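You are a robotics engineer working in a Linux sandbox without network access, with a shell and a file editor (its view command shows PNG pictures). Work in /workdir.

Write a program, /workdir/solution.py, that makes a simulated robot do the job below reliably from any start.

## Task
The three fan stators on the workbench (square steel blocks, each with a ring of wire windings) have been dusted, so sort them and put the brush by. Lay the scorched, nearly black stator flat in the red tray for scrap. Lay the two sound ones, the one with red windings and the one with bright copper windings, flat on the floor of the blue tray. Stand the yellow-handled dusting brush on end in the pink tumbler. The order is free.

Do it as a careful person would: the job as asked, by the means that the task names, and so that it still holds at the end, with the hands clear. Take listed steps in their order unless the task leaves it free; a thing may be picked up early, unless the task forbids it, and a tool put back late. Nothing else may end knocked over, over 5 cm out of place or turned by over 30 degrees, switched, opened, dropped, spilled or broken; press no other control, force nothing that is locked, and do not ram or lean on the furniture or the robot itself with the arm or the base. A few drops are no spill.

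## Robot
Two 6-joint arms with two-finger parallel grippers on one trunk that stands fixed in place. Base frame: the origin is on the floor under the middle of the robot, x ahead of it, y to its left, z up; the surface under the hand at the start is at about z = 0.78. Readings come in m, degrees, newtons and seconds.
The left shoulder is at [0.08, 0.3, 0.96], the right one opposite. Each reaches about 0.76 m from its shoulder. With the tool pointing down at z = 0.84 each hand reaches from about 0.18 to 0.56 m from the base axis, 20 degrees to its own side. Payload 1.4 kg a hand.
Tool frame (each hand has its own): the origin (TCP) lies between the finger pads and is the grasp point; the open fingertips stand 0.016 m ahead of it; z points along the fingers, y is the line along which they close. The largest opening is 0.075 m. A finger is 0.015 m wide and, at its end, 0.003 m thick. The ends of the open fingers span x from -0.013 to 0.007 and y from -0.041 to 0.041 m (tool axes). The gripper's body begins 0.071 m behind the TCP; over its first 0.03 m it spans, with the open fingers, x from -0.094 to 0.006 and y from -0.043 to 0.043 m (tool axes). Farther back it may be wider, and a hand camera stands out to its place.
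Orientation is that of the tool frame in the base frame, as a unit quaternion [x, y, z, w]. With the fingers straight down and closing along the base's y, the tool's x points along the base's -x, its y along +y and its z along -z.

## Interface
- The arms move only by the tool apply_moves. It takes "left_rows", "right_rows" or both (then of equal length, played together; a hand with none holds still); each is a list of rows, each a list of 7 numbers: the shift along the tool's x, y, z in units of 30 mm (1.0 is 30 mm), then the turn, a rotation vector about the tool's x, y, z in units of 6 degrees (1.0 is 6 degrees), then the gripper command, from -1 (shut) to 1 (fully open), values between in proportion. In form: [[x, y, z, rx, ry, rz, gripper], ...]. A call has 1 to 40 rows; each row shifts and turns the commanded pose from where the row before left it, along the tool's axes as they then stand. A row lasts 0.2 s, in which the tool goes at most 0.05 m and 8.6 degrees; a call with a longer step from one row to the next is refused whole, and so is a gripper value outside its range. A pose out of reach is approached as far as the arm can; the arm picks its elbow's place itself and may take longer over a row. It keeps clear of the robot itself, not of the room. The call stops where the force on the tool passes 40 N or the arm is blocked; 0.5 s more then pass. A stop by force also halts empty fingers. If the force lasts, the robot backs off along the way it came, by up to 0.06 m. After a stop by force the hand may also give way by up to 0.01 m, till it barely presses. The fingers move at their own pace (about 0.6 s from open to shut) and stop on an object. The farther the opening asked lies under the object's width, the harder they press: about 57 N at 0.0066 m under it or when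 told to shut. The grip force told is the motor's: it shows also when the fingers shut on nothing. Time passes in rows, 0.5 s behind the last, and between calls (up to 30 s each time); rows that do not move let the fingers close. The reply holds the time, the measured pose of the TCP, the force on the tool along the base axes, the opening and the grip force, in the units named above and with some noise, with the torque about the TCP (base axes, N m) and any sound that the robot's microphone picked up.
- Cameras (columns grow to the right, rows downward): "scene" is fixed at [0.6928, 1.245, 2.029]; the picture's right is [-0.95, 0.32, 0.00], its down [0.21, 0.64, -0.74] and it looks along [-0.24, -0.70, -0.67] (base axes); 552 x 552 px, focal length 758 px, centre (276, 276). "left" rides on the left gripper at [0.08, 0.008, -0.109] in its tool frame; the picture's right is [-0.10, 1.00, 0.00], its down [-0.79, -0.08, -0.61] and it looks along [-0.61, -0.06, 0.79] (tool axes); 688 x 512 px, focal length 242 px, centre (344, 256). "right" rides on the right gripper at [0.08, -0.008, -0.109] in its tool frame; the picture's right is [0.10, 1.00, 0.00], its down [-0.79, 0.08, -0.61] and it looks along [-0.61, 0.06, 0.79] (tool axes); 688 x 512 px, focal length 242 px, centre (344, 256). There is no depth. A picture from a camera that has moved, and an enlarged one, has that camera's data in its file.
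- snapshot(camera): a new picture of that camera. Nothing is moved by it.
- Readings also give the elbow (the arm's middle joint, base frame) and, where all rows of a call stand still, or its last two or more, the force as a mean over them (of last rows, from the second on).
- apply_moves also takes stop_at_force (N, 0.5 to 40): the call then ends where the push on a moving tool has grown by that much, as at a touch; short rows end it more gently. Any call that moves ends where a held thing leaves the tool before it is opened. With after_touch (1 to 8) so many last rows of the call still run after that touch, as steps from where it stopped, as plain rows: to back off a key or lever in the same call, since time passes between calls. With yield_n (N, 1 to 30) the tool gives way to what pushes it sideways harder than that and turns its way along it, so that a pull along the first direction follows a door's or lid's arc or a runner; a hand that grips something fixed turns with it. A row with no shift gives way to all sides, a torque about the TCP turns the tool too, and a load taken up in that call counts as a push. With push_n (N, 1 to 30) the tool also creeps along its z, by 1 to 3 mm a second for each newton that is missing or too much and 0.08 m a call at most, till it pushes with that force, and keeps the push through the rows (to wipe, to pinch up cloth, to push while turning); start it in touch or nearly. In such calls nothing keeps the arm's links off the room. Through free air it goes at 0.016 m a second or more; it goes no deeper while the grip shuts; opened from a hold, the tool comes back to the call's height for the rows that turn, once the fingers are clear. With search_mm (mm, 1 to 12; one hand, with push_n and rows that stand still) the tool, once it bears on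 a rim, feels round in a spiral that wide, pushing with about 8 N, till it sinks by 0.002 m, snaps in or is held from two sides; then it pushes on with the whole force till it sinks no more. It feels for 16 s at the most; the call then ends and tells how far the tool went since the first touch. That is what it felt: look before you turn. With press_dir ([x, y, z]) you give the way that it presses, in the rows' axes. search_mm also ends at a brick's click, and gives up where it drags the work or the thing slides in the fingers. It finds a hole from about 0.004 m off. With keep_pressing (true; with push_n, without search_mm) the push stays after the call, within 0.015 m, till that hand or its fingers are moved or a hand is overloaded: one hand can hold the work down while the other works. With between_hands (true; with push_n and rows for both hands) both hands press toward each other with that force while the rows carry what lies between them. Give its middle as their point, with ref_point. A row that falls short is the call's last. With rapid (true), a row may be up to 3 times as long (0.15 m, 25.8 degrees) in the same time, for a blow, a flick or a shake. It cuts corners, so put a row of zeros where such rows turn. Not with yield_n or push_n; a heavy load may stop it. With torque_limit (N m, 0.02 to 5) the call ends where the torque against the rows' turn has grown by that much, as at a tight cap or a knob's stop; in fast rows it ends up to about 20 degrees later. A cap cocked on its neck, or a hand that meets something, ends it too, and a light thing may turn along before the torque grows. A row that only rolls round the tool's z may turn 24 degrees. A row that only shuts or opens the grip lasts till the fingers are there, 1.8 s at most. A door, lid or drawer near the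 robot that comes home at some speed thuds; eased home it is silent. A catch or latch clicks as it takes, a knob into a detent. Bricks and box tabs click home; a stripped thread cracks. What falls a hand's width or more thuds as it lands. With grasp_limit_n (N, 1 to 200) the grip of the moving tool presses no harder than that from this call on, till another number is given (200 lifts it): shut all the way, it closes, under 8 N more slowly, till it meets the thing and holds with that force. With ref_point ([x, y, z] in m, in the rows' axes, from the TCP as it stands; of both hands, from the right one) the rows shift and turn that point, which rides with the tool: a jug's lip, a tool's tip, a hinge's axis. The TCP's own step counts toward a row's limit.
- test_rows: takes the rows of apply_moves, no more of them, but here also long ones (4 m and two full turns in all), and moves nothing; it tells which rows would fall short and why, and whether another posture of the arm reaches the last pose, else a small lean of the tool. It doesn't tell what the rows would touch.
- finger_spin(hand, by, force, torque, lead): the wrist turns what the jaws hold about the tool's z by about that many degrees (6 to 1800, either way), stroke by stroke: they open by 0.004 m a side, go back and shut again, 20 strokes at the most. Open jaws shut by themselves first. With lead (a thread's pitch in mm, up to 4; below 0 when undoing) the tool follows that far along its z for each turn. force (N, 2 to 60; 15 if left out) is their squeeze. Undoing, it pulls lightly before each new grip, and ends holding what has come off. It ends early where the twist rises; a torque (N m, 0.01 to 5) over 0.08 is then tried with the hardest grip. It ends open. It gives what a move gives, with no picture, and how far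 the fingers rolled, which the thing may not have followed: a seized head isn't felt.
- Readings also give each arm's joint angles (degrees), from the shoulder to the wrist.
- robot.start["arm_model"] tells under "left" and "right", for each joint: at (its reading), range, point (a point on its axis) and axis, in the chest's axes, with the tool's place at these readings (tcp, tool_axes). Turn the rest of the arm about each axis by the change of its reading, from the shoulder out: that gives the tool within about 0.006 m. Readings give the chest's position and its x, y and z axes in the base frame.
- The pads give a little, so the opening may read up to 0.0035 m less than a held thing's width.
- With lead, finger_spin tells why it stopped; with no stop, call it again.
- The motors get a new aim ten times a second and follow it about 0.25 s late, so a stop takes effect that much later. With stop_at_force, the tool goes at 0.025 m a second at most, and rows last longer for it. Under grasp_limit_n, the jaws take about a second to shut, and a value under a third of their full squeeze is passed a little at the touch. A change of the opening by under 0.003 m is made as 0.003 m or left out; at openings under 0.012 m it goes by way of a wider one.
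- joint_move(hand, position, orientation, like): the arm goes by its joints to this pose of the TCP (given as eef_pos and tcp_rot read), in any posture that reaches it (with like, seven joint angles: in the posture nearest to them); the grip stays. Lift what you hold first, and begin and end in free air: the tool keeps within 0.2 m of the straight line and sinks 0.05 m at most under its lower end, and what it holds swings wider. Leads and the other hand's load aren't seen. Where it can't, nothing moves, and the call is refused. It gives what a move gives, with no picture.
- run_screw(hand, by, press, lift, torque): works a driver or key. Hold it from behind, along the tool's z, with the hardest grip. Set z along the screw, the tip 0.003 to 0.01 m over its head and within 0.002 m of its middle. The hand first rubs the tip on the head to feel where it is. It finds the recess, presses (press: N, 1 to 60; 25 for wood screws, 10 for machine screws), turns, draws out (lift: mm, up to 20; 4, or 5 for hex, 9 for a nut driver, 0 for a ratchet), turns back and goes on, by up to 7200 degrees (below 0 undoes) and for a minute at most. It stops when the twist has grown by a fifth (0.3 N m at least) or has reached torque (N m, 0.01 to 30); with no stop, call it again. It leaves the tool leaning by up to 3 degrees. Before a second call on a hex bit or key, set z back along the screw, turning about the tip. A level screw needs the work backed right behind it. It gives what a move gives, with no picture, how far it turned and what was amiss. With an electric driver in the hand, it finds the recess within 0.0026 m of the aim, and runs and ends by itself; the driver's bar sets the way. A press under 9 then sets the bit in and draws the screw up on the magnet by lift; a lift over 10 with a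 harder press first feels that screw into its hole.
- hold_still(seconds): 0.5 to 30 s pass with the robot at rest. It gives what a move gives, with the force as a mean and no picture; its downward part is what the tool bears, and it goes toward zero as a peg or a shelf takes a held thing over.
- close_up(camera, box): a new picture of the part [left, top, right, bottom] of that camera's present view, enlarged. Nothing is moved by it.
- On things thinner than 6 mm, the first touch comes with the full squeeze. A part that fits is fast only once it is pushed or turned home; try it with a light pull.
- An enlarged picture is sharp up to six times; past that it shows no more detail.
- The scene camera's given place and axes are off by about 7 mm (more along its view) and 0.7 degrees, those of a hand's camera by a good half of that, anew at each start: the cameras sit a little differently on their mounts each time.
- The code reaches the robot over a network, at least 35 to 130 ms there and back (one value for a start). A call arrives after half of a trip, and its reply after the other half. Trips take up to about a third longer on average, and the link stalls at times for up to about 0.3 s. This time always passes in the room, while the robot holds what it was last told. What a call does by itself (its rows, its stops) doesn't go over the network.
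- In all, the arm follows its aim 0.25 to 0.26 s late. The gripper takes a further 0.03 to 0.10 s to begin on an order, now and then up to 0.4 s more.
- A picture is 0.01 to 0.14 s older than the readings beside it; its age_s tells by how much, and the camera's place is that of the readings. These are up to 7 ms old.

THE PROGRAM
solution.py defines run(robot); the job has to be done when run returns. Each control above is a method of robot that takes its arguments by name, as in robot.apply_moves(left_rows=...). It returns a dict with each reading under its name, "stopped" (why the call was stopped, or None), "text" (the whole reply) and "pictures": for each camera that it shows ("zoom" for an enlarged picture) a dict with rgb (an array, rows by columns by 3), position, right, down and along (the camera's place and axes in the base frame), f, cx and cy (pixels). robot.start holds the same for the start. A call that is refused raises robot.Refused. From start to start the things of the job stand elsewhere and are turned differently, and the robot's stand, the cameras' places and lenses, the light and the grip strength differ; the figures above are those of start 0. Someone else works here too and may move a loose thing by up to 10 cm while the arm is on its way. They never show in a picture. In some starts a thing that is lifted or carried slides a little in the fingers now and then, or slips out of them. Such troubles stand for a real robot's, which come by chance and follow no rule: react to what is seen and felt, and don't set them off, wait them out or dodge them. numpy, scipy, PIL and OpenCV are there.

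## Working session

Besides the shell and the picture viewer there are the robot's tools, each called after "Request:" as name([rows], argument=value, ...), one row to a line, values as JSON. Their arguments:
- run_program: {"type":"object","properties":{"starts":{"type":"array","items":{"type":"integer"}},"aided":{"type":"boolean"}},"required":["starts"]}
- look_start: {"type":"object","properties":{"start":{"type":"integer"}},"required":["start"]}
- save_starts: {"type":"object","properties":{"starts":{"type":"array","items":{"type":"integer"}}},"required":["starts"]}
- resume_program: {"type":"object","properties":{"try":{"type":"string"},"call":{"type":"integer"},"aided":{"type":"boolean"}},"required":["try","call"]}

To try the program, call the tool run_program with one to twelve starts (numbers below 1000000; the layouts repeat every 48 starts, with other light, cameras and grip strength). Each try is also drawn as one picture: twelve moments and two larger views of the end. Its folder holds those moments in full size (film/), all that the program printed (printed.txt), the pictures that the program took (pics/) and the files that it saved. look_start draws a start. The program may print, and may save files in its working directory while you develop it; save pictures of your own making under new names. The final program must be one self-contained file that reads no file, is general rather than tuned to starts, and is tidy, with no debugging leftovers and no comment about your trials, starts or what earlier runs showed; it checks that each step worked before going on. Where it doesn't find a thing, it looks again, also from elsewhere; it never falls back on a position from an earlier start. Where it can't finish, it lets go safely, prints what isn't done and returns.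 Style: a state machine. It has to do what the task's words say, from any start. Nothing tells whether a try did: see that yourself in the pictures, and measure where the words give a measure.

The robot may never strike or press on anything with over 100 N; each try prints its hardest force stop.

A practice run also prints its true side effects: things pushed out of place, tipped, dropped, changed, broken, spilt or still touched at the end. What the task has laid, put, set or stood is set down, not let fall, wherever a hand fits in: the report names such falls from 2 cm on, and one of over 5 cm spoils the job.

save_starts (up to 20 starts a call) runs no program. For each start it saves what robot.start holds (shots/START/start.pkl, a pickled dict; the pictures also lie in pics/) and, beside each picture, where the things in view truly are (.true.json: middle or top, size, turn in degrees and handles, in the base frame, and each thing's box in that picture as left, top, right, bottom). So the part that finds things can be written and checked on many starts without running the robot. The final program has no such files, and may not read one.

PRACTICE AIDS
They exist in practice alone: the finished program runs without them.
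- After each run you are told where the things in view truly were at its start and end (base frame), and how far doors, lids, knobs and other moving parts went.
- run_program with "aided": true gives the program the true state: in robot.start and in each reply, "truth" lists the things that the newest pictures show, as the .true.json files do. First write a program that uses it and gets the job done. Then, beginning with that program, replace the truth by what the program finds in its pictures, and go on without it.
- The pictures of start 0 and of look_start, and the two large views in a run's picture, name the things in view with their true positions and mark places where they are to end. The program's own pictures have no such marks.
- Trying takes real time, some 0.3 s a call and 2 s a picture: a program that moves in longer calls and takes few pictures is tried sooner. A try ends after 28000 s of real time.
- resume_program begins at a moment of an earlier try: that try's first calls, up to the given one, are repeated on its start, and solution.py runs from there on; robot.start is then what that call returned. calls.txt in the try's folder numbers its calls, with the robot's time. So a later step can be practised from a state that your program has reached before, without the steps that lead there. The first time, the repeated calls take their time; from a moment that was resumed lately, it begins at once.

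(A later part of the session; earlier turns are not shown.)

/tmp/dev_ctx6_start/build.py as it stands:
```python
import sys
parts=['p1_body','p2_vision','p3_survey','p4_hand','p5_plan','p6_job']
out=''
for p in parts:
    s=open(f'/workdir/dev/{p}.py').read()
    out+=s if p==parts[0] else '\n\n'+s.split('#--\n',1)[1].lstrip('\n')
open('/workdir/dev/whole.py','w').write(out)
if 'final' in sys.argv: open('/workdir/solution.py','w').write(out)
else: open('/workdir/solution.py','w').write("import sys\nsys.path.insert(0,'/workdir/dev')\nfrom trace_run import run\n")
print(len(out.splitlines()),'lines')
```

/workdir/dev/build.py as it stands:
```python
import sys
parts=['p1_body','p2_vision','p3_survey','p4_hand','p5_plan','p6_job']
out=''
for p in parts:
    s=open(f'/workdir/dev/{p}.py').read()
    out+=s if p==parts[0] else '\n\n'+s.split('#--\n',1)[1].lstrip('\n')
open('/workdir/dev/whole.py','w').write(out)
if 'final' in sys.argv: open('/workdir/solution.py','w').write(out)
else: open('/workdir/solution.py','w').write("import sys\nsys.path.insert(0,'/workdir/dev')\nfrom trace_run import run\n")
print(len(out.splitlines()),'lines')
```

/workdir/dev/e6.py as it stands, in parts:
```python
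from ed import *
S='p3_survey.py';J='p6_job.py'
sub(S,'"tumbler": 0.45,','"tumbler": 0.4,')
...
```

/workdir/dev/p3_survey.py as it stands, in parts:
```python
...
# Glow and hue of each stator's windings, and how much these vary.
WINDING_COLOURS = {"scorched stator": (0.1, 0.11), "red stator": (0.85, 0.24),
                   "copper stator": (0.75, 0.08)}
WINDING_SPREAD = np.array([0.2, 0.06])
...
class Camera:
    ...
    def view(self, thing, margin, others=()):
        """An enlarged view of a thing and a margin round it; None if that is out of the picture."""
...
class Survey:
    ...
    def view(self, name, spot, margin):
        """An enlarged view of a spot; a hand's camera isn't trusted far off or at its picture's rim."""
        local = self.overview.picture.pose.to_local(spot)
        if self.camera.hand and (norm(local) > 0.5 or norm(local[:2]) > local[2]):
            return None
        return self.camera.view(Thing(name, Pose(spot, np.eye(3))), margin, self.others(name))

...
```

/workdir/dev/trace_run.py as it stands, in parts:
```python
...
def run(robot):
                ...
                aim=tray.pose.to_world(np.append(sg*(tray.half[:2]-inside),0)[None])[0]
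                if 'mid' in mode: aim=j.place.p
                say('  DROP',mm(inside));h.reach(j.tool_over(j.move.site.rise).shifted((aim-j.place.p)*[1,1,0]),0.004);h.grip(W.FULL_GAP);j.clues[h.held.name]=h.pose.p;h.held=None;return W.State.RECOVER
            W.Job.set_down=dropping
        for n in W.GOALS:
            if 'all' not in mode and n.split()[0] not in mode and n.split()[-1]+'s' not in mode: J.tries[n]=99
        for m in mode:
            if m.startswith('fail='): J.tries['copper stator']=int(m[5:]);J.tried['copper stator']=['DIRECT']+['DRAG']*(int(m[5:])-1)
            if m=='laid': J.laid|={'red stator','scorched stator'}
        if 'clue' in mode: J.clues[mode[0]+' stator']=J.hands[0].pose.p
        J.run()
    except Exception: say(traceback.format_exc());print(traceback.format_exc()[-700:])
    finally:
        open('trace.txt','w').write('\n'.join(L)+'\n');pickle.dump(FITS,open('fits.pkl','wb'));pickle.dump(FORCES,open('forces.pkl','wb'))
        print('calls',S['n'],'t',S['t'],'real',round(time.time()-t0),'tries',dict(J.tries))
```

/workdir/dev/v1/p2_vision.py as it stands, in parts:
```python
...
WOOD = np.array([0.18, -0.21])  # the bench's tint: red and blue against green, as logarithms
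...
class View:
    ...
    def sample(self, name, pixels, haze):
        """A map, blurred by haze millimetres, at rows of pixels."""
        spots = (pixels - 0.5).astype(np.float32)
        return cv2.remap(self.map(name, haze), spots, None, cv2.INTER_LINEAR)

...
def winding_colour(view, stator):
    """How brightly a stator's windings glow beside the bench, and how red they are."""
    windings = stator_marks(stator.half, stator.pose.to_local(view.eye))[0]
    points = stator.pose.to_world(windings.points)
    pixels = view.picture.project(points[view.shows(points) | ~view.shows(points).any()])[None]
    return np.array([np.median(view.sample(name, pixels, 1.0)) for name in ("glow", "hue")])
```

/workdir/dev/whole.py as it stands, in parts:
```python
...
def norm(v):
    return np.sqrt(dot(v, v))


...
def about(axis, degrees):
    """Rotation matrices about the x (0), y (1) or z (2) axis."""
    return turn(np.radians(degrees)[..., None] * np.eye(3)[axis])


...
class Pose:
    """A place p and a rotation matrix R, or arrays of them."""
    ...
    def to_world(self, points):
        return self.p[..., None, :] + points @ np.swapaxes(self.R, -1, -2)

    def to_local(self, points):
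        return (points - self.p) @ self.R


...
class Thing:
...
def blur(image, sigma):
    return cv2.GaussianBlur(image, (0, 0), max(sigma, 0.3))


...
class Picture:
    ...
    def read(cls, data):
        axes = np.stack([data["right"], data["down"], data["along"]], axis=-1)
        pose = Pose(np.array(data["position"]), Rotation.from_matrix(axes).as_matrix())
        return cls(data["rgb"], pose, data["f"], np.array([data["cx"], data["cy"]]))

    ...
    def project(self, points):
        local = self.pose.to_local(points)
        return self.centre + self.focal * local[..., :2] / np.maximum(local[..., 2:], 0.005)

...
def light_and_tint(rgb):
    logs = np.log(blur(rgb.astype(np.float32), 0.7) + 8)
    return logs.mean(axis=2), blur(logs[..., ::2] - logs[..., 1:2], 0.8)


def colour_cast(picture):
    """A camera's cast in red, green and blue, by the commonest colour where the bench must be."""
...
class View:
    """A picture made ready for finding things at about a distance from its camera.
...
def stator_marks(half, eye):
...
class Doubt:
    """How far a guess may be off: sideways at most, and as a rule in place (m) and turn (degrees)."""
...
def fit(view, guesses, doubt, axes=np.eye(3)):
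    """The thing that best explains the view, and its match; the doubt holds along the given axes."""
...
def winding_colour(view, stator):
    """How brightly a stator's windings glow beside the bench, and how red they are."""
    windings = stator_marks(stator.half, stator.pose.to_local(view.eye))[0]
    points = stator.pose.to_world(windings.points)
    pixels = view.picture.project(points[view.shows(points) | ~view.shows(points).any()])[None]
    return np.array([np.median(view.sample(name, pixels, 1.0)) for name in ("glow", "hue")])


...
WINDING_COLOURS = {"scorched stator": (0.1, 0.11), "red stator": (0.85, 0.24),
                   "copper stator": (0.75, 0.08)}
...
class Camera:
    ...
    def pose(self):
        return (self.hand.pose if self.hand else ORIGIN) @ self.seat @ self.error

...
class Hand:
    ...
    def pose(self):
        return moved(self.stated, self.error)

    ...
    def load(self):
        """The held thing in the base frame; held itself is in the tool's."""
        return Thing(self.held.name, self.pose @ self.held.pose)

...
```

View /workdir/view/f5098.png

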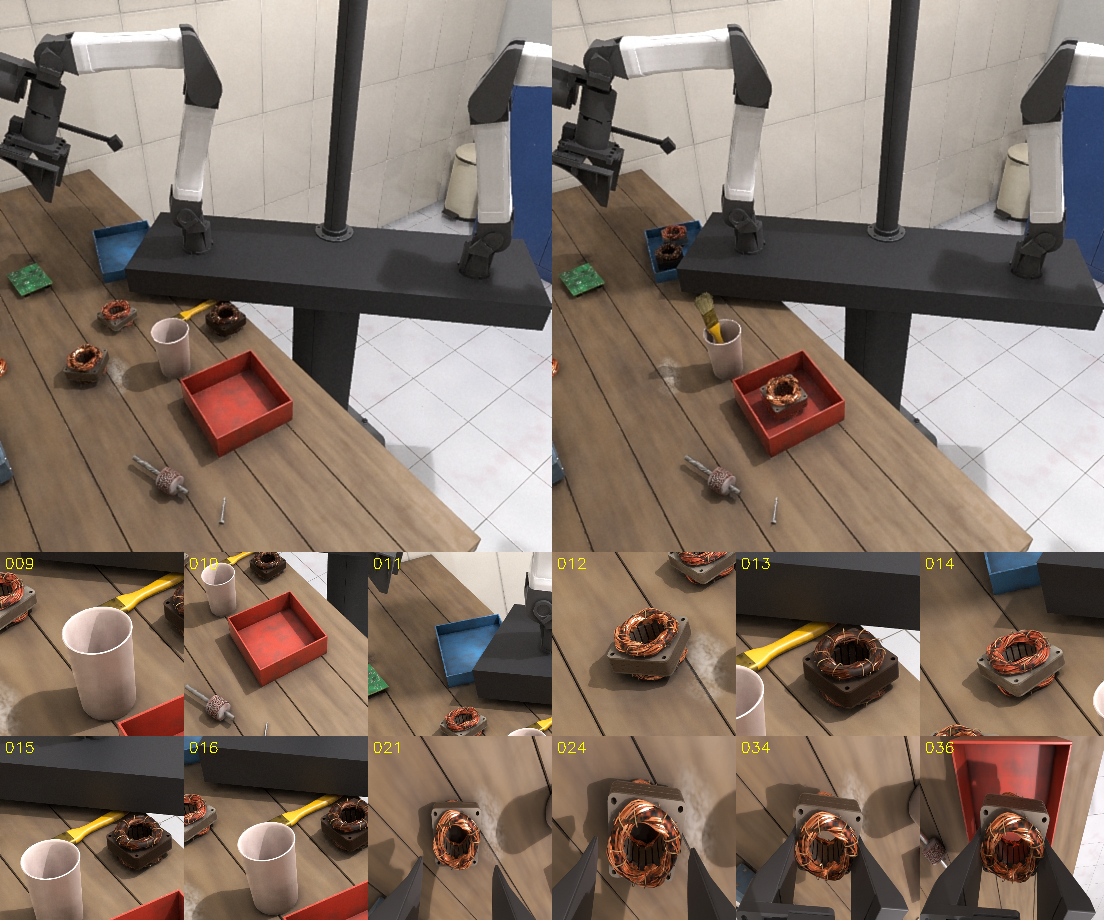

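```bash
cd /workdir/dev; sed -n 1,150p p2_vision.py; cat common.py | head -40; cat /workdir/runs/069_start5098/pics/013_zoom.json | head -c 700; ls /workdir/shots | wc -l
```

```text
from p1_body import *
#--
# ---------------------------------------------------------------- seeing

FINEST = 2500.0  # pixels a metre; finer pictures are shrunk to this
WOOD = np.array([0.18, -0.21])  # the bench's tint: red and blue against green, as logarithms

# The feature by which each thing is spotted from afar, and the width of its patch.
LOOKS = {"stator": ("wire", 0.06), "brush": ("yellow", 0.06), "tumbler": ("shape", 0.06),
         "red tray": ("red", 0.14), "blue tray": ("blue", 0.16)}

# The brush from tail to bristles: place along it, half width and half thickness.
BRUSH_OUTLINE = np.array([
    (-0.0795, 0.0035, 0.003), (-0.064, 0.007, 0.005), (-0.050, 0.0085, 0.005),
    (-0.036, 0.0085, 0.005), (-0.006, 0.0065, 0.005), (0.004, 0.008, 0.005),
    (0.018, 0.0125, 0.005), (0.050, 0.013, 0.005), (0.078, 0.0165, 0.005)])
BRUSH_JOINTS = np.array([-0.063, 0.019, 0.050])  # where handle, ferrule and bristles begin

# The outline of an open finger, as the hand's camera sees it.
FINGER_OUTLINE = np.array([
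    (-0.0324, 0.0375, -0.0250), (-0.0035, 0.0367, 0.0114), (0.0045, 0.0384, 0.0164),
    (0.0054, 0.0396, 0.0155), (0.0001, 0.0480, -0.0057), (0.0078, 0.0572, -0.0480)])


def blur(image, sigma):
    return cv2.GaussianBlur(image, (0, 0), max(sigma, 0.3))


@dataclass
class Picture:
    rgb: np.ndarray
    pose: Pose
    focal: float
    centre: np.ndarray

    @classmethod
    def read(cls, data):
        axes = np.stack([data["right"], data["down"], data["along"]], axis=-1)
        pose = Pose(np.array(data["position"]), Rotation.from_matrix(axes).as_matrix())
        return cls(data["rgb"], pose, data["f"], np.array([data["cx"], data["cy"]]))

    @property
    def size(self):
        return np.array(self.rgb.shape[1::-1])

    def project(self, points):
        local = self.pose.to_local(points)
        return self.centre + self.focal * local[..., :2] / np.maximum(local[..., 2:], 0.005)

    def shrunk(self, scale):
        rgb = cv2.resize(self.rgb, None, fx=scale, fy=scale, interpolation=cv2.INTER_AREA)
        return Picture(rgb, self.pose, self.focal * scale, self.centre * scale)


def light_and_tint(rgb):
    logs = np.log(blur(rgb.astype(np.float32), 0.7) + 8)
    return logs.mean(axis=2), blur(logs[..., ::2] - logs[..., 1:2], 0.8)


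def colour_cast(picture):
    """A camera's cast in red, green and blue, by the commonest colour where the bench must be."""
    x, y = grid(np.arange(0.3, 0.75, 0.02), np.arange(-0.55, 0.55, 0.02))
    pixels = picture.project(np.stack([x, y, 0 * x + BENCH], axis=-1)).astype(int)
    column, row = pixels[((pixels >= 0) & (pixels < picture.size)).all(axis=-1)].T
    tints = light_and_tint(blur(picture.rgb, 1.5))[1][row, column]
    alike = norm(tints[:, None] - tints) < 0.05
    votes = alike.sum(axis=1) * np.exp(-(norm(tints - WOOD) / 0.075) ** 2)
    if votes.max(initial=0) < 3:
        return np.ones(3, np.float32)
    red, blue = np.median(tints[alike[votes.argmax()]], axis=0) - WOOD
    return np.exp([red, 0, blue], dtype=np.float32)


def feature_maps(rgb, mm):
    """What each pixel looks like, at mm pixels a millimetre; the wood in view trims the tint."""
    light, tint = light_and_tint(rgb)
    wood = (np.abs(tint - WOOD) < 0.11).all(axis=-1)
    usual_light = np.median(light)
    if wood.mean() > 0.1:
        tint -= np.median(tint[wood], axis=0) - WOOD
        usual_light = np.median(light[wood])
    red, blue = cv2.split(tint)

    tone = np.dstack([light, 1.5 * red, 1.5 * blue])
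    gx, gy = (cv2.Sobel(tone, -1, *order, scale=1 / 8) for order in ((1, 0), (0, 1)))
    xx, yy, xy = (blur(dot(a, b), 0.8) for a, b in ((gx, gx), (gy, gy), (gx, gy)))
    strength = xx + yy + 0.025 ** 2

    disc = cv2.getStructuringElement(cv2.MORPH_ELLIPSE, (2 * max(1, int(1.5 * mm)) + 1,) * 2)
    glints = np.minimum(cv2.morphologyEx(light, cv2.MORPH_TOPHAT, disc), 0.35)
    smooth = blur(light, 0.4 * mm)
    ring = np.round(3.2 * mm * circle(8)[:, :2]).astype(int)
    around = np.min([np.roll(smooth, step, axis=(0, 1)) for step in ring], axis=0)
    return {
        "edge cos": (xx - yy) / strength,
        "edge sin": 2 * xy / strength,
        "wire": ramp(blur(glints, 1.2 * mm), 0.05, 0.14) * ramp(blur(red, 1.2 * mm), 0.14, 0.28),
        "glint": ramp(glints, 0.03, 0.15),
        "hole": ramp(around - smooth, 0.03, 0.35),
        "red": ramp(red, 0.4, 0.6) * ramp(blue + 0.5 * red, -0.1, 0.05),
        "blue": ramp(blue - red, 0.25, 0.5),
        "yellow": ramp(blue, -0.45, -0.7) * ramp(red + 0.25 * blue, 0.2, 0.08),
        "straw": ramp(red + blue, -0.12, -0.22) * ramp(red, 0.0, 0.06),
        "orange": ramp(red, 0.33, 0.48) * ramp(blue + 0.5 * red, -0.05, -0.2),
        "pink": ramp(blue, -0.17, -0.11) * ramp(red, 0.04, 0.09) * ramp(red, 0.33, 0.26),
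        "grey": ramp(red - blue, 0.3, 0.15) * ramp(blue - red, 0.3, 0.15) * ramp(light, 5.1, 4.7),
        "wood": ramp(norm(tint - WOOD), 0.13, 0.08),
        "glow": light - usual_light + 1.6 * red - 1.3 * blue,
        "hue": red + blue,
    }


class View:
    """A picture made ready for finding things at about a distance from its camera.

    Solids (distance functions) and balls are what may stand in the way.
    """

    def __init__(self, picture, distance, solids=(), balls=None):
        self.picture = picture.shrunk(min(1.0, FINEST * distance / picture.focal))
        self.eye = picture.pose.p
        self.mm = self.picture.focal / distance / 1000
        self.maps = feature_maps(self.picture.rgb, self.mm)
        self.blurred = {}
        self.solids, self.balls = solids, balls

    def map(self, name, haze):
        if (name, haze) not in self.blurred:
            self.blurred[name, haze] = blur(self.maps[name].astype(np.float32), haze * self.mm)
        return self.blurred[name, haze]

    def sample(self, name, pixels, haze):
        """A map, blurred by haze millimetres, at rows of pixels."""
        spots = (pixels - 0.5).astype(np.float32)
        return cv2.remap(self.map(name, haze), spots, None, cv2.INTER_LINEAR)

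    def shows(self, points):
        pixels = self.picture.project(points)
        shown = ((pixels > 1) & (pixels < self.picture.size - 1)).all(axis=-1)
        for solid in self.solids:
            shown &= unblocked(points, self.eye, solid, last=0.15)
        if self.balls is not None:
            shown &= sight_room(points, self.eye, self.balls) > 0.004
        return shown

    def match(self, marks, poses, haze):
        """How well the picture bears out a thing's marks at each pose; 1 at the very best."""
        total = np.zeros(len(poses.p))
        for mark in marks:
            pixels = self.picture.project(poses.to_world(mark.points))
import pickle, json, numpy as np, cv2
def load(s):
    d=pickle.load(open(f'/workdir/shots/{s}/start.pkl','rb'))
    return d
def truth(s):
    out={}
    lst=[]
    for c in ('scene','left','right'):
        t=json.load(open(f'/workdir/shots/{s}/pics/000_{c}.true.json'))
        for th in t['things']:
            key=(th['name'],tuple(th.get('centre',th.get('top'))))
            if key not in out:
                out[key]=th; th['cam']=c
    return list(out.values())
{"position": [0.9973, 0.0136, 1.515], "right": [-0.1383, 0.9904, 0.0], "down": [0.5943, 0.083, -0.8], "along": [-0.7923, -0.1106, -0.6001], "f": 3607.1, "cx": 695.2, "cy": 41.9, "age_s": 0.032}188
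```

```bash
cd /workdir/dev; cat > t80.py <<'E'
import json,cv2,numpy as np,whole as W
from dataclasses import replace
d='/workdir/runs/069_start5098/pics/'
def pic(n):
    j=json.load(open(d+n+'.json'));j['rgb']=cv2.imread(d+n+'.png')[...,::-1].copy();return W.Picture.read(j)
cast=W.colour_cast(pic('000_scene'));print('cast',cast)
for n,name,p,turn in(('012_zoom','copper stator',[0.385,-0.425,0.804],93),('013_zoom','scorched stator',[0.228,-0.199,0.802],53),('014_zoom','red stator',[0.243,-0.425,0.799],-28)):
    P=pic(n);P=replace(P,rgb=(P.rgb.astype(np.float32)+8)/cast-8)
    v=W.View(P,W.norm(np.array(p)-P.pose.p))
    light,tint=W.light_and_tint(v.picture.rgb);wood=(np.abs(tint-W.WOOD)<0.11).all(axis=-1)
    print(name,'wood share',wood.mean().round(2),'wood light',np.median(light[wood]).round(2),'tint',np.median(tint[wood],axis=0).round(3))
    for nm in('red stator','copper stator'):
        g=[W.Thing(nm,W.Pose(np.array(p),R)) for R in W.about(2,np.arange(0,90,15.))]
        th,m=W.fit(v,g,W.Doubt(0.036,1.0,0,0,90.))
        c=W.winding_colour(v,th)
        print('   ',nm,round(m,2),((th.pose.p-p)*1e3).round(),c.round(2),[round(float(W.norm((c-W.WINDING_COLOURS[k])/W.WINDING_SPREAD)**2),1) for k in W.STATORS])
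print(W.STATORS)
E
python3 t80.py
```

```text
cast [1.0090431 1.        1.0065413]
copper stator wood share 0.9 wood light 4.87 tint [ 0.179 -0.231]
    red stator 0.45 [-10.  -6.   0.] [0.59 0.08] [6.2, 8.8, 0.6]
    copper stator 0.72 [-6. -4.  0.] [0.82 0.09] [12.9, 6.1, 0.2]
scorched stator wood share 0.53 wood light 4.25 tint [ 0.172 -0.212]
    red stator 0.44 [-11.  -3.   0.] [0.69 0.09] [8.8, 6.7, 0.1]
    copper stator 0.69 [-8. -1.  0.] [0.82 0.11] [12.8, 5.0, 0.3]
red stator wood share 0.76 wood light 4.77 tint [ 0.179 -0.232]
    red stator 0.67 [-11.  -5.   0.] [0.88 0.23] [19.6, 0.0, 7.1]
    copper stator 0.55 [-7. -3.  0.] [0.85 0.24] [18.9, 0.0, 7.6]
['scorched stator', 'red stator', 'copper stator']
```

```bash
cd /workdir/dev; grep -n "def stator_marks" -A42 p2_vision.py; grep -n "SIZES = " -A6 p1_body.py; ls ../runs/*/fits.pkl | wc -l; nproc; python3 - <<'E'
import json,cv2,numpy as np,whole as W
d='/workdir/runs/069_start5098/pics/'
im=cv2.imread(d+'013_zoom.png');light,tint=W.light_and_tint(im[...,::-1]);wood=(np.abs(tint-W.WOOD)<0.11).all(axis=-1)
print(np.percentile(light[wood],[10,30,50,60,70,80,90]).round(2), 'plate tint',tint[60,300].round(2),light[60,300].round(2))
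for n in('012_zoom','014_zoom','008_scene'):
    im=cv2.imread(d+n+'.png');light,tint=W.light_and_tint(im[...,::-1]);wood=(np.abs(tint-W.WOOD)<0.11).all(axis=-1)
    print(n,np.percentile(light[wood],[10,30,50,60,70,80,90]).round(2))
E
```

```text
190:def stator_marks(half, eye):
191-    side, wire, coil = half[0], 0.0062, 0.0232
192-    face, crown = half[2] - 2 * wire, half[2] - wire
193-
194-    def solid(p):
195-        radius = norm(p[..., :2])
196-        block = np.maximum(box_distance(p, [side - 0.001, side - 0.001, face]), 0.017 - radius)
197-        return np.minimum(block, np.hypot(radius - coil, np.abs(p[..., 2]) - crown) - wire) + 0.0005
198-
199-    def seen(mark):
200-        return mark.where(unblocked(mark.points, eye, solid))
201-
202-    near = np.sign(eye[2])
203-    windings = [circle(20, coil + wire * np.cos(a), sign * (crown + wire * np.sin(a)))
204-                for a in np.radians([15, 90, 165]) for sign in (1, -1)]
205-    halo = np.concatenate([circle(24, side + 0.005, near * z) for z in (face, crown)]
206-                          + [circle(8, 0.008, near * crown), circle(8, 0.016, 0)])
207-    beside = halo[unblocked(halo, eye, lambda p: np.hypot(
208-        norm(p[..., :2]) - coil, np.abs(p[..., 2]) - crown) - wire - 0.002, first=-0.06)]
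209-    corner, across = side - 0.0045, unit(np.cross(eye, UP))
210-    flanks = [corner * np.sign(way) + 0.0045 * way + np.outer([-face, face], UP)
211-              for way in (across, -across)]
212-    facing = ramp(abs(unit(eye)[2]), 0.15, 0.45)
213-    return [seen(Mark("wire", 0.35, np.concatenate(windings))), Mark("wire", -0.35, beside),
214-            seen(Mark("hole", 0.3 * facing, frame(corner, corner, near * face)[:4])),
215-            seen(edges(0.35, [frame(side, side, face), frame(side, side, -face)], 10)),
216-            edges(0.3 * (1 - facing), flanks, 6)]
217-
218-
219-def brush_marks(eye):
220-    facing = unit(eye * [0, 1, 1])
221-    across = np.cross(facing, [1, 0, 0])
222-
223-    def sections(x):
224-        """The spine, and from there the ways to the flank and to the side that faces the eye."""
225-        width, depth = (np.interp(x, BRUSH_OUTLINE[:, 0], BRUSH_OUTLINE[:, i]) for i in (1, 2))
226-        return (np.outer(x, [1, 0, 0]), np.outer(np.hypot(width * across[1], depth * across[2]), across),
227-                np.outer(1 / np.hypot(facing[1] / width, facing[2] / depth), facing))
228-
229-    def face(first, last, count):
230-        middle, side, front = sections(np.linspace(first, last, count))
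231-        return np.concatenate([middle + 0.8 * front + share * side for share in (-0.6, 0, 0.6)])
232-
18:SIZES = {
19-    "scorched stator": (0.062, 0.062, 0.044),
20-    "red stator": (0.060, 0.060, 0.038),
21-    "copper stator": (0.062, 0.062, 0.047),
22-    "brush": (0.161, 0.031, 0.010),
23-    "tumbler": (0.065, 0.065, 0.098),
24-    "red tray": (0.140, 0.140, 0.050),
182
2
[3.64 3.78 4.3  4.79 4.89 4.93 5.  ] plate tint [ 0.09 -0.05] 3.77
012_zoom [4.31 4.79 4.88 4.89 4.91 4.93 4.95]
014_zoom [4.08 4.49 4.78 4.85 4.88 4.91 4.94]
008_scene [4.3  4.63 4.71 4.74 4.81 4.91 4.97]
```

```bash
cd /workdir/dev; cat > t81.py <<'E'
import pickle,glob,cv2,numpy as np,whole as W,sys
out=[]
for f in sorted(glob.glob('../runs/*/fits.pkl'))[int(sys.argv[1])::2]:
    try: F=pickle.load(open(f,'rb'))
    except Exception: continue
    seen=set()
    for x in F:
        try:
            if x['name'] not in W.STATORS or not x.get('truth') or x['match']<0.42: continue
            if np.linalg.norm(np.array(x['truth']['centre'])-x['p'])>0.018: continue
            if x['state'] not in('survey','search','approach'): continue
            key=(x['n'],x['name'])
            if x['state']!='approach' and x['doubt'][0]>0.02: continue
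            pose=W.Pose(*x['pose']);rgb=cv2.imdecode(x['rgb'],1).astype(np.float32)
            P=W.Picture(rgb,pose,x['f'],x['c']);th=W.Thing(x['name'],W.Pose(x['p'],x['R']))
        except Exception as e: continue
        dist=np.linalg.norm(x['p']-pose.p);mm=x['f']/dist/1000
        light,tint=W.light_and_tint(rgb);wood=(np.abs(tint-W.WOOD)<0.11).all(axis=-1)
        ok=wood.mean()>0.1
        if ok: tint=tint-(np.median(tint[wood],axis=0)-W.WOOD)
        pc=np.percentile(light[wood] if ok else light,[50,75,85,95])
        pts=th.pose.to_world(W.stator_marks(th.half,th.pose.to_local(pose.p))[0].points)
        px=(P.project(pts)[None]-0.5).astype(np.float32)
        def s(m): return cv2.remap(W.blur(m.astype(np.float32),mm),px,None,cv2.INTER_LINEAR)[0]
        L,R,B=s(light),s(tint[...,0]),s(tint[...,1])
        out.append(dict(run=f.split('/')[2],n=x['n'],name=x['name'],state=x['state'],scene=dist>0.55,wood=wood.mean(),pc=pc,L=L,R=R,B=B,p=x['p'],flat=th.is_flat))
pickle.dump(out,open(f'col{sys.argv[1]}.pkl','wb'));print(len(out))
E
(timeout 550 python3 t81.py 0 & timeout 550 python3 t81.py 1; wait)
```

```text
2438
2484
```

```bash
cd /workdir/dev; cat > t82.py <<'E'
import pickle,numpy as np,whole as W
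D=pickle.load(open('col0.pkl','rb'))+pickle.load(open('col1.pkl','rb'))
def show(t,f,sel):
    print(t)
    for n in W.STATORS:
        v=np.array([f(d) for d in D if d['name']==n and sel(d)])
        print('   ',n[:8].ljust(8),len(v),np.percentile(v,[0,1,10,50,90,99,100]).round(2),'sd',v.std().round(3))
for lab,sel in(('scene',lambda d:d['scene']),('hand',lambda d:not d['scene'])):
    print('==',lab)
    for i,k in((0,50),(2,85)):
        show(f'glow p{k}',lambda d:np.median(d['L']-d['pc'][i]+1.6*d['R']-1.3*d['B']),sel)
    show('chroma',lambda d:np.median(1.6*d['R']-1.3*d['B']),sel)
    show('hue',lambda d:np.median(d['R']+d['B']),sel)
E
python3 t82.py
```

```text
== scene
glow p50
    scorched 1134 [-0.13 -0.07  0.01  0.29  0.59  0.91  1.42] sd 0.224
    red stat 1137 [0.3  0.57 0.71 0.85 1.   1.2  1.4 ] sd 0.123
    copper s 1164 [0.22 0.47 0.64 0.78 0.98 1.17 1.36] sd 0.14
glow p85
    scorched 1134 [-0.23 -0.16 -0.09  0.08  0.22  0.61  0.96] sd 0.147
    red stat 1137 [0.04 0.38 0.57 0.72 0.82 0.94 1.04] sd 0.111
    copper s 1164 [0.05 0.15 0.52 0.66 0.82 0.94 1.06] sd 0.128
chroma
    scorched 1134 [0.62 0.86 0.93 1.05 1.16 1.68 1.81] sd 0.154
    red stat 1137 [0.04 0.97 1.07 1.19 1.28 1.34 1.37] sd 0.089
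    copper s 1164 [0.78 0.93 1.05 1.16 1.22 1.27 1.3 ] sd 0.071
hue
    scorched 1134 [0.03 0.08 0.1  0.16 0.2  0.52 0.53] sd 0.077
    red stat 1137 [0.05 0.2  0.22 0.25 0.28 0.3  0.32] sd 0.022
    copper s 1164 [0.01 0.05 0.07 0.09 0.11 0.13 0.15] sd 0.017
== hand
glow p50
    scorched 485 [-0.34 -0.2  -0.06  0.11  0.42  0.98  1.37] sd 0.234
    red stat 478 [-0.27 -0.1   0.72  0.9   1.05  1.22  1.23] sd 0.182
    copper s 524 [-0.11  0.26  0.63  0.82  1.02  1.11  1.18] sd 0.167
glow p85
    scorched 485 [-1.3  -0.47 -0.36 -0.16  0.13  0.58  0.73] sd 0.213
    red stat 478 [-0.47 -0.34  0.53  0.73  0.89  0.96  1.08] sd 0.203
    copper s 524 [-0.21 -0.01  0.43  0.64  0.8   0.9   0.95] sd 0.169
chroma
    scorched 485 [0.54 0.78 0.85 0.94 1.17 1.49 1.7 ] sd 0.146
    red stat 478 [0.26 0.53 1.14 1.25 1.31 1.38 1.52] sd 0.126
    copper s 524 [0.68 0.88 1.11 1.2  1.27 1.33 1.38] sd 0.079
hue
    scorched 485 [0.03 0.06 0.09 0.11 0.2  0.34 0.59] sd 0.058
    red stat 478 [0.04 0.06 0.21 0.24 0.28 0.31 0.32] sd 0.035
    copper s 524 [0.06 0.06 0.07 0.09 0.11 0.13 0.16] sd 0.014
```

```bash
cd /workdir/dev; cat > t83.py <<'E'
import pickle,numpy as np,whole as W,cv2,collections,itertools,os,json
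D=[d for d in pickle.load(open('col0.pkl','rb'))+pickle.load(open('col1.pkl','rb')) if d['scene']]
G={}
for r in {d['run'] for d in D}:
    f=f'../runs/{r}/pics/000_scene.png'
    if not os.path.exists(f): continue
    j=json.load(open(f[:-3]+'json'));j['rgb']=cv2.imread(f)[...,::-1].copy();P=W.Picture.read(j)
    rgb=(P.rgb.astype(np.float32)+8)/W.colour_cast(P)-8
    light,tint=W.light_and_tint(rgb);wood=(np.abs(tint-W.WOOD)<0.11).all(axis=-1);G[r]=np.percentile(light[wood],85)
D=[d for d in D if d['run'] in G]
first={}
for d in D: first[d['run']]=min(first.get(d['run'],999),d['n'])
F={'p50':lambda d:np.median(d['L']-d['pc'][0]+1.6*d['R']-1.3*d['B']),'p85':lambda d:np.median(d['L']-d['pc'][2]+1.6*d['R']-1.3*d['B']),'glob':lambda d:np.median(d['L']-G[d['run']]+1.6*d['R']-1.3*d['B']),
 'glob75':lambda d:np.percentile(d['L']-G[d['run']]+1.6*d['R']-1.3*d['B'],75),'p85_75':lambda d:np.percentile(d['L']-d['pc'][2]+1.6*d['R']-1.3*d['B'],75)}
for k,f in F.items():
    print(k)
    for lab,sel in(('first',lambda d:d['n']==first[d['run']]),('all',lambda d:True)):
        for n in W.STATORS:
            v=np.array([f(d) for d in D if d['name']==n and sel(d)])
            print('   ',lab,n[:3],len(v),np.percentile(v,[0,1,10,50,90,99,100]).round(2),'sd',v.std().round(3))
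    by=collections.defaultdict(dict)
    for d in D: by[d['run'],d['n']][d['name']]=f(d)
    m=[(min(v['red stator'],v['copper stator'])-v['scorched stator'],key) for key,v in by.items() if len(v)==3]
    m1=sorted(x for x,key in m if key[1]==first[key[0]])
    print('   margin first',len(m1),np.round(m1[:6],2),'all',len(m),np.percentile([x for x,_ in m],[0,1,5,50]).round(2))
E
python3 t83.py
```

```text
p50
    first sco 170 [-0.13 -0.12 -0.05  0.02  0.15  0.45  0.65] sd 0.108
    first red 169 [0.52 0.61 0.7  0.81 0.9  1.03 1.17] sd 0.085
    first cop 172 [0.48 0.56 0.64 0.76 0.9  1.09 1.18] sd 0.106
    all sco 1117 [-0.13 -0.07  0.01  0.29  0.59  0.92  1.42] sd 0.226
    all red 1119 [0.3  0.57 0.71 0.84 0.99 1.2  1.4 ] sd 0.123
    all cop 1137 [0.22 0.46 0.64 0.78 0.98 1.17 1.36] sd 0.141
   margin first 166 [0.12 0.2  0.32 0.33 0.35 0.36] all 1095 [-0.56 -0.26  0.05  0.44]
p85
    first sco 170 [-0.21 -0.2  -0.13 -0.06  0.03  0.11  0.13] sd 0.065
    first red 169 [0.39 0.49 0.6  0.72 0.81 0.89 0.94] sd 0.084
    first cop 172 [0.34 0.45 0.54 0.65 0.75 0.83 0.83] sd 0.084
    all sco 1117 [-0.23 -0.16 -0.09  0.08  0.22  0.62  0.96] sd 0.147
    all red 1119 [0.04 0.37 0.57 0.72 0.82 0.94 1.04] sd 0.111
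    all cop 1137 [0.05 0.15 0.52 0.66 0.82 0.94 1.06] sd 0.128
   margin first 166 [0.29 0.3  0.37 0.48 0.5  0.53] all 1095 [-0.27 -0.16  0.24  0.56]
glob
    first sco 170 [-0.3  -0.18 -0.09  0.03  0.15  0.3   0.34] sd 0.101
    first red 169 [0.38 0.4  0.55 0.7  0.81 0.9  0.94] sd 0.107
    first cop 172 [0.35 0.42 0.5  0.65 0.8  0.87 0.96] sd 0.114
    all sco 1117 [-0.34 -0.24 -0.03  0.18  0.37  0.72  0.97] sd 0.178
    all red 1119 [-0.13  0.34  0.51  0.66  0.79  0.91  0.94] sd 0.119
    all cop 1137 [0.03 0.28 0.45 0.63 0.78 0.9  0.97] sd 0.131
   margin first 166 [0.19 0.19 0.24 0.27 0.29 0.34] all 1095 [-0.63 -0.33  0.09  0.4 ]
glob75
    first sco 170 [-0.03  0.09  0.14  0.28  0.39  0.49  0.51] sd 0.097
    first red 169 [0.67 0.73 0.83 0.95 1.06 1.12 1.2 ] sd 0.09
    first cop 172 [0.69 0.7  0.83 0.94 1.04 1.13 1.14] sd 0.089
    all sco 1117 [-0.04  0.05  0.22  0.4   0.65  1.15  1.19] sd 0.193
    all red 1119 [0.47 0.68 0.83 0.95 1.07 1.15 1.24] sd 0.097
    all cop 1137 [0.42 0.61 0.76 0.92 1.04 1.13 1.16] sd 0.108
   margin first 166 [0.4  0.41 0.41 0.43 0.45 0.45] all 1095 [-0.6  -0.3   0.16  0.46]
p85_75
    first sco 170 [0.03 0.04 0.1  0.18 0.27 0.31 0.36] sd 0.064
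    first red 169 [0.79 0.81 0.88 0.98 1.06 1.11 1.12] sd 0.07
    first cop 172 [0.75 0.8  0.85 0.93 1.02 1.07 1.09] sd 0.069
    all sco 1117 [-0.05  0.07  0.16  0.31  0.47  1.09  1.12] sd 0.16
    all red 1119 [0.62 0.72 0.87 1.01 1.12 1.21 1.35] sd 0.101
    all cop 1137 [0.31 0.48 0.83 0.94 1.08 1.25 1.4 ] sd 0.114
   margin first 166 [0.51 0.52 0.55 0.55 0.56 0.57] all 1095 [-0.32 -0.25  0.31  0.62]
```

```bash
cd /workdir/dev; cat > t84.py <<'E'
import pickle,numpy as np,whole as W
D=[d for d in pickle.load(open('col0.pkl','rb'))+pickle.load(open('col1.pkl','rb')) if not d['scene']]
f=lambda d:np.percentile(d['L']-d['pc'][2]+1.6*d['R']-1.3*d['B'],75)
for lab,sel in(('approach wood',lambda d:d['state']=='approach' and d['wood']>0.1),('approach nowood',lambda d:d['state']=='approach' and d['wood']<=0.1),('search',lambda d:d['state']=='search')):
    for n in W.STATORS:
        v=np.array([f(d) for d in D if d['name']==n and sel(d)])
        if len(v): print(lab,n[:3],len(v),np.percentile(v,[0,1,5,50,95,99,100]).round(2))
print([(d['run'],d['n'],d['name'][:3],round(float(f(d)),2),d['flat']) for d in D if d['wood']>0.1 and ((d['name'][0]=='s' and f(d)>0.5) or (d['name'][0]!='s' and f(d)<0.5))][:30])
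E
python3 t84.py; grep -n '"glow"' p*_*.py
```

```text
approach wood sco 454 [-0.39 -0.2  -0.15  0.09  0.45  0.97  1.32]
approach wood red 453 [0.22 0.6  0.73 0.98 1.12 1.16 1.25]
approach wood cop 488 [0.34 0.43 0.62 0.89 1.06 1.11 1.13]
approach nowood sco 11 [-0.92 -0.88 -0.73  0.47  0.71  0.74  0.74]
approach nowood red 4 [0.14 0.14 0.16 0.58 0.95 0.96 0.97]
approach nowood cop 1 [0.73 0.73 0.73 0.73 0.73 0.73 0.73]
search sco 20 [0.11 0.11 0.11 0.3  0.5  0.5  0.5 ]
search red 21 [0.55 0.56 0.61 1.01 1.24 1.25 1.25]
search cop 35 [0.77 0.8  0.87 0.97 1.04 1.09 1.1 ]
[('037_start265', 272, 'sco', 0.5, np.True_), ('037_start265', 328, 'sco', 0.5, np.True_), ('038_start265', 226, 'sco', 1.0, np.False_), ('040_start288', 375, 'sco', 0.57, np.False_), ('040_start288', 417, 'sco', 0.59, np.False_), ('040_start288', 544, 'sco', 1.0, np.False_), ('041_start288', 279, 'sco', 0.53, np.False_), ('041_start290', 119, 'red', 0.22, np.False_), ('041_start290', 122, 'red', 0.23, np.False_), ('041_start290', 299, 'cop', 0.41, np.False_), ('041_start290', 337, 'cop', 0.43, np.True_), ('041_start292', 274, 'sco', 0.57, np.False_), ('046_start265', 41, 'sco', 0.72, np.False_), ('024_start154', 64, 'sco', 0.79, np.True_), ('040_start289', 452, 'cop', 0.41, np.False_), ('040_start289', 454, 'cop', 0.5, np.False_), ('040_start289', 500, 'cop', 0.48, np.False_), ('041_start291', 118, 'cop', 0.34, np.False_), ('041_start291', 121, 'cop', 0.4, np.False_), ('041_start291', 350, 'sco', 0.68, np.False_), ('041_start291', 353, 'sco', 1.12, np.False_), ('041_start291', 379, 'sco', 0.95, np.False_), ('041_start291', 382, 'sco', 1.32, np.False_), ('041_start291', 422, 'sco', 0.82, np.False_), ('041_start291', 425, 'sco', 1.02, np.False_), ('042_start289', 191, 'cop', 0.49, np.False_), ('042_start289',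 194, 'cop', 0.35, np.False_), ('042_start289', 236, 'cop', 0.49, np.True_), ('042_start289', 362, 'sco', 0.82, np.False_)]
p2_vision.py:108:        "glow": light - usual_light + 1.6 * red - 1.3 * blue,
p2_vision.py:406:    return np.array([np.median(view.sample(name, pixels, 1.0)) for name in ("glow", "hue")])
```

```bash
cd /workdir/dev; python3 - <<'E'
def rep(f,a,b):
    s=open(f).read(); assert s.count(a)==1,(f,a,s.count(a)); open(f,'w').write(s.replace(a,b))
rep('p2_vision.py','''    usual_light = np.median(light)
    if wood.mean() > 0.1:
        tint -= np.median(tint[wood], axis=0) - WOOD
        usual_light = np.median(light[wood])
''','''    shows_wood = wood.mean() > 0.1
    if shows_wood:
        tint -= np.median(tint[wood], axis=0) - WOOD
    full_light = np.percentile(light[wood] if shows_wood else light, 85)  # clear of shadows and dark things
''')
rep('p2_vision.py','light - usual_light +','light - full_light +')
rep('p2_vision.py','''    return np.array([np.median(view.sample(name, pixels, 1.0)) for name in ("glow", "hue")])
''','''    return np.array([np.percentile(view.sample("glow", pixels, 1.0), 75),
                     np.median(view.sample("hue", pixels, 1.0))])
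''')
rep('p2_vision.py','glow beside the bench,','glow beside the lit bench,')
rep('p3_survey.py','''{"scorched stator": (0.1, 0.11), "red stator": (0.85, 0.24),
                   "copper stator": (0.75, 0.08)}''','''{"scorched stator": (0.2, 0.11), "red stator": (0.98, 0.24),
                   "copper stator": (0.93, 0.08)}''')
E
python3 build.py final; python3 t80.py
cd /workdir/runs/069_start5106; python3 - <<'E'
import cv2,numpy as np,glob
fs=sorted(glob.glob('pics/*scene.png'))[2:]
ims=[]
for f in fs:
    im=cv2.imread(f);h,w=im.shape[:2];im=cv2.resize(im[int(.25*h):int(.85*h),int(.05*w):int(.75*w)],(300,257));cv2.putText(im,f[5:8],(4,16),0,0.5,(0,255,255),1);ims.append(im)
while len(ims)%5: ims.append(0*ims[0])
cv2.imwrite('/workdir/view/f5106.png',np.vstack([np.hstack(ims[r:r+5]) for r in range(0,len(ims),5)]))
E
```

```text
1988 lines
cast [1.0090431 1.        1.0065413]
copper stator wood share 0.9 wood light 4.87 tint [ 0.179 -0.231]
    red stator 0.45 [-10.  -6.   0.] [0.89 0.08] [12.0, 7.3, 0.0]
    copper stator 0.72 [-6. -4.  0.] [0.98 0.09] [15.3, 6.0, 0.1]
scorched stator wood share 0.53 wood light 4.25 tint [ 0.172 -0.212]
    red stator 0.44 [-11.  -3.   0.] [0.27 0.09] [0.2, 18.6, 10.9]
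    copper stator 0.69 [-8. -1.  0.] [0.23 0.11] [0.0, 19.0, 12.3]
red stator wood share 0.76 wood light 4.77 tint [ 0.179 -0.232]
    red stator 0.67 [-11.  -5.   0.] [1.04 0.23] [22.1, 0.1, 6.9]
    copper stator 0.55 [-7. -3.  0.] [1.03 0.24] [21.9, 0.1, 7.6]
['scorched stator', 'red stator', 'copper stator']
```

View /workdir/view/f5106.png

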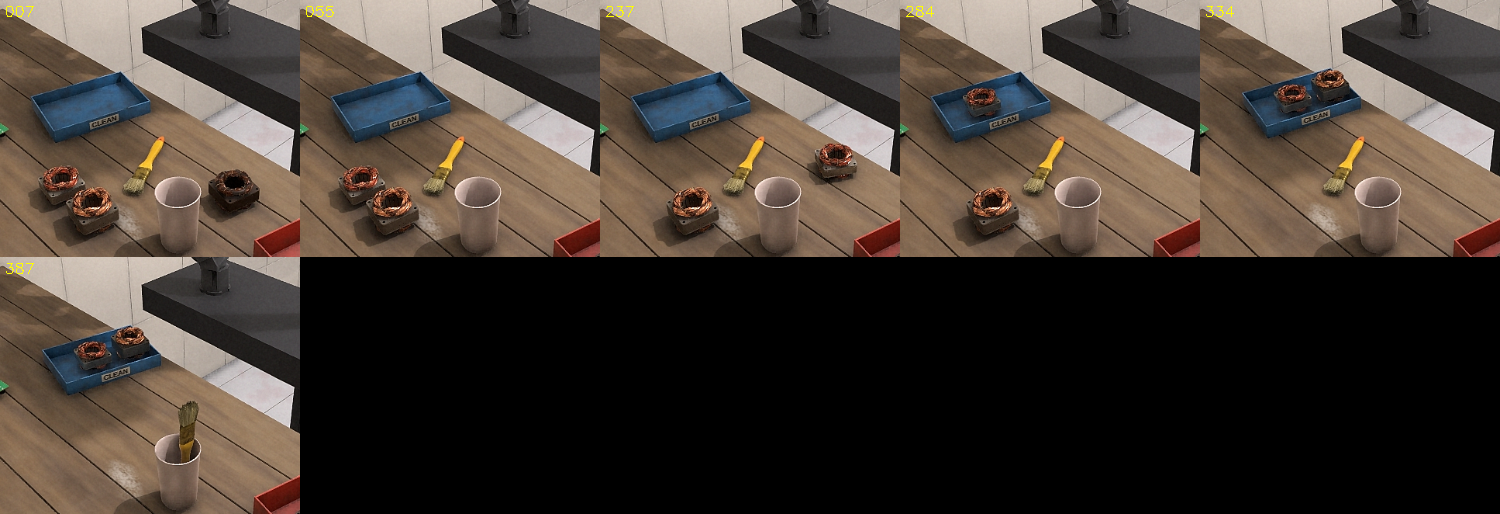

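```bash
cd /workdir/runs/069_start5106; awk '{printf "%s:%s ", $1,substr($4,1,1)}' calls.txt | cut -c230-1750; echo; ls pics | grep png | sed 's/.png//;s/_zoom//' | tr '\n' ' ' | cut -c130-900; python3 - <<'E'
import cv2,numpy as np,glob,json
fs=[f for f in sorted(glob.glob('pics/*.png')) if 72<int(f[5:8])<125 or 255<int(f[5:8])<283 or 300<int(f[5:8])<333]
fs=[f for f in fs if json.load(open(f[:-3]+'json'))['position'][2]<1.3] if all(glob.glob(f[:-3]+'json') for f in fs) else fs
fs=fs[:24]
ims=[]
for f in fs:
    im=cv2.resize(cv2.imread(f),(250,200));cv2.putText(im,f[5:8],(4,16),0,0.5,(0,255,255),1);ims.append(im)
while len(ims)%6: ims.append(0*ims[0])
cv2.imwrite('/workdir/view/f5106.png',np.vstack([np.hstack(ims[r:r+6]) for r in range(0,len(ims),6)]))
E
```

```text
c 49:c 50:c 51:c 52:c 53:c 54:c 55:a 56:s 57:a 58:c 59:a 60:a 61:c 62:a 63:a 64:a 65:a 66:a 67:a 68:a 69:a 70:a 71:a 72:c 73:a 74:a 75:c 76:c 77:s 78:c 79:a 80:c 81:c 82:s 83:c 84:a 85:a 86:c 87:c 88:s 89:c 90:a 91:a 92:a 93:a 94:a 95:a 96:c 97:a 98:a 99:c 100:c 101:s 102:c 103:a 104:a 105:c 106:c 107:s 108:c 109:a 110:a 111:a 112:a 113:a 114:a 115:c 116:a 117:a 118:c 119:c 120:s 121:c 122:a 123:a 124:c 125:c 126:s 127:c 128:a 129:a 130:a 131:a 132:a 133:a 134:c 135:c 136:s 137:c 138:a 139:a 140:a 141:a 142:a 143:a 144:c 145:a 146:a 147:c 148:c 149:s 150:c 151:a 152:c 153:c 154:s 155:c 156:a 157:a 158:a 159:a 160:a 161:a 162:c 163:c 164:s 165:c 166:a 167:a 168:a 169:a 170:a 171:a 172:c 173:a 174:a 175:c 176:c 177:s 178:c 179:a 180:c 181:c 182:s 183:c 184:a 185:a 186:a 187:a 188:c 189:c 190:s 191:c 192:a 193:a 194:a 195:a 196:a 197:a 198:c 199:a 200:a 201:a 202:a 203:a 204:a 205:a 206:a 207:a 208:a 209:a 210:c 211:a 212:s 213:c 214:c 215:c 216:c 217:c 218:c 219:c 220:a 221:a 222:a 223:c 224:a 225:a 226:c 227:a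 228:a 229:a 230:a 231:a 232:a 233:a 234:a 235:a 236:a 237:a 238:c 239:a 240:a 241:c 242:c 243:s 244:c 245:a 246:a 247:a 248:a 249:a 250:a 251:a 252:a 253:c 254:a 255:s 256:c 257:c 258:c 259:c 260:c 261:c 262:c 263:a 264:a 265:a 266:c 267:a 268:a 269:a 270:c 271:a 272:a 273:a 274:a 275:a 276:a 277:a 278:a 279:a 280:a 281:a 282:c 283:a 284:a 285:c 286:c 287:s 288:c 289:a 290:a 291:a 292:a 293:a 294:a 295:a 296:a 297:a 298:a 299:a 300:c 301:a 302:s 303:c 304:c 305:c 306:c 307:c 308:c 309:c 310:

ene 056 057 058 059 060 061 062 065_right 067 070 083 087 088 089_right 090 092 093 094_right 095 099 100 101_right 102 110 113 114 115_right 117 120 121 122_right 123 131 134 135 137_right 138 141 142 143_right 144 152 153 154_right 155 163 166 167 168_right 169 171 173 174_right 175 182 183 184_right 185 193 197 198 199_right 200 202 203 204_right 205 210 211 212_right 214 221 235 237_scene 238 239 240 241 242 243 244 249 252 265 269 270 271_right 272 282 284_scene 285 286 287 288 289 290 291 295 300 313 316 317 318_right 319 332 334_scene 335 336 337 338 339 340 341 342 343 344 348_right 351 361_right 363 365 368_right 369 372 375 377 387_scene 388 389 390 391 392 393 394 395 396 397 398 399 
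```

View /workdir/view/f5106.png

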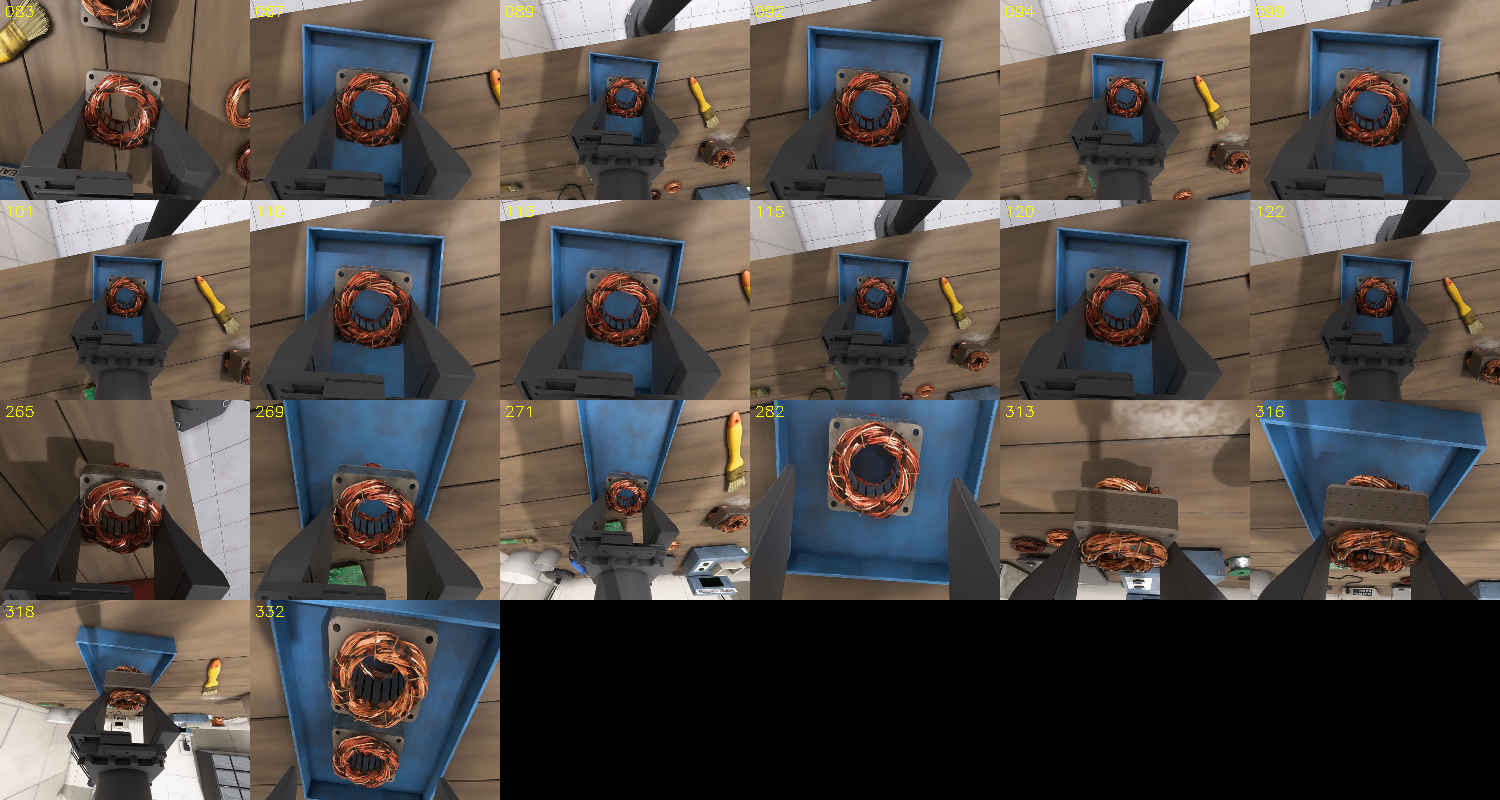

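```bash
cd /workdir/dev; echo "stators laid1" > mode.txt; sed -i "s/            if m=='laid': /            if m=='laid1': J.laid.add('scorched stator')\n            if m=='laid': /" trace_run.py; python3 build.py; cd /workdir/runs/069_start5106; sed -n 70,100p calls.txt | awk '{printf "%s:%s ", $1,$2}'
```

```text
1988 lines
70:82.1 71:83.1 72:83.2 73:87.7 74:88.7 75:88.8 76:89.3 77:89.7 78:90.0 79:90.9 80:91.0 81:91.5 82:91.8 83:92.1 84:93.2 85:94.0 86:94.2 87:94.7 88:95.1 89:95.3 90:96.2 91:97.0 92:97.8 93:98.6 94:99.4 95:100.2 96:100.4 97:102.2 98:103.1 99:103.2 100:103.7 
```

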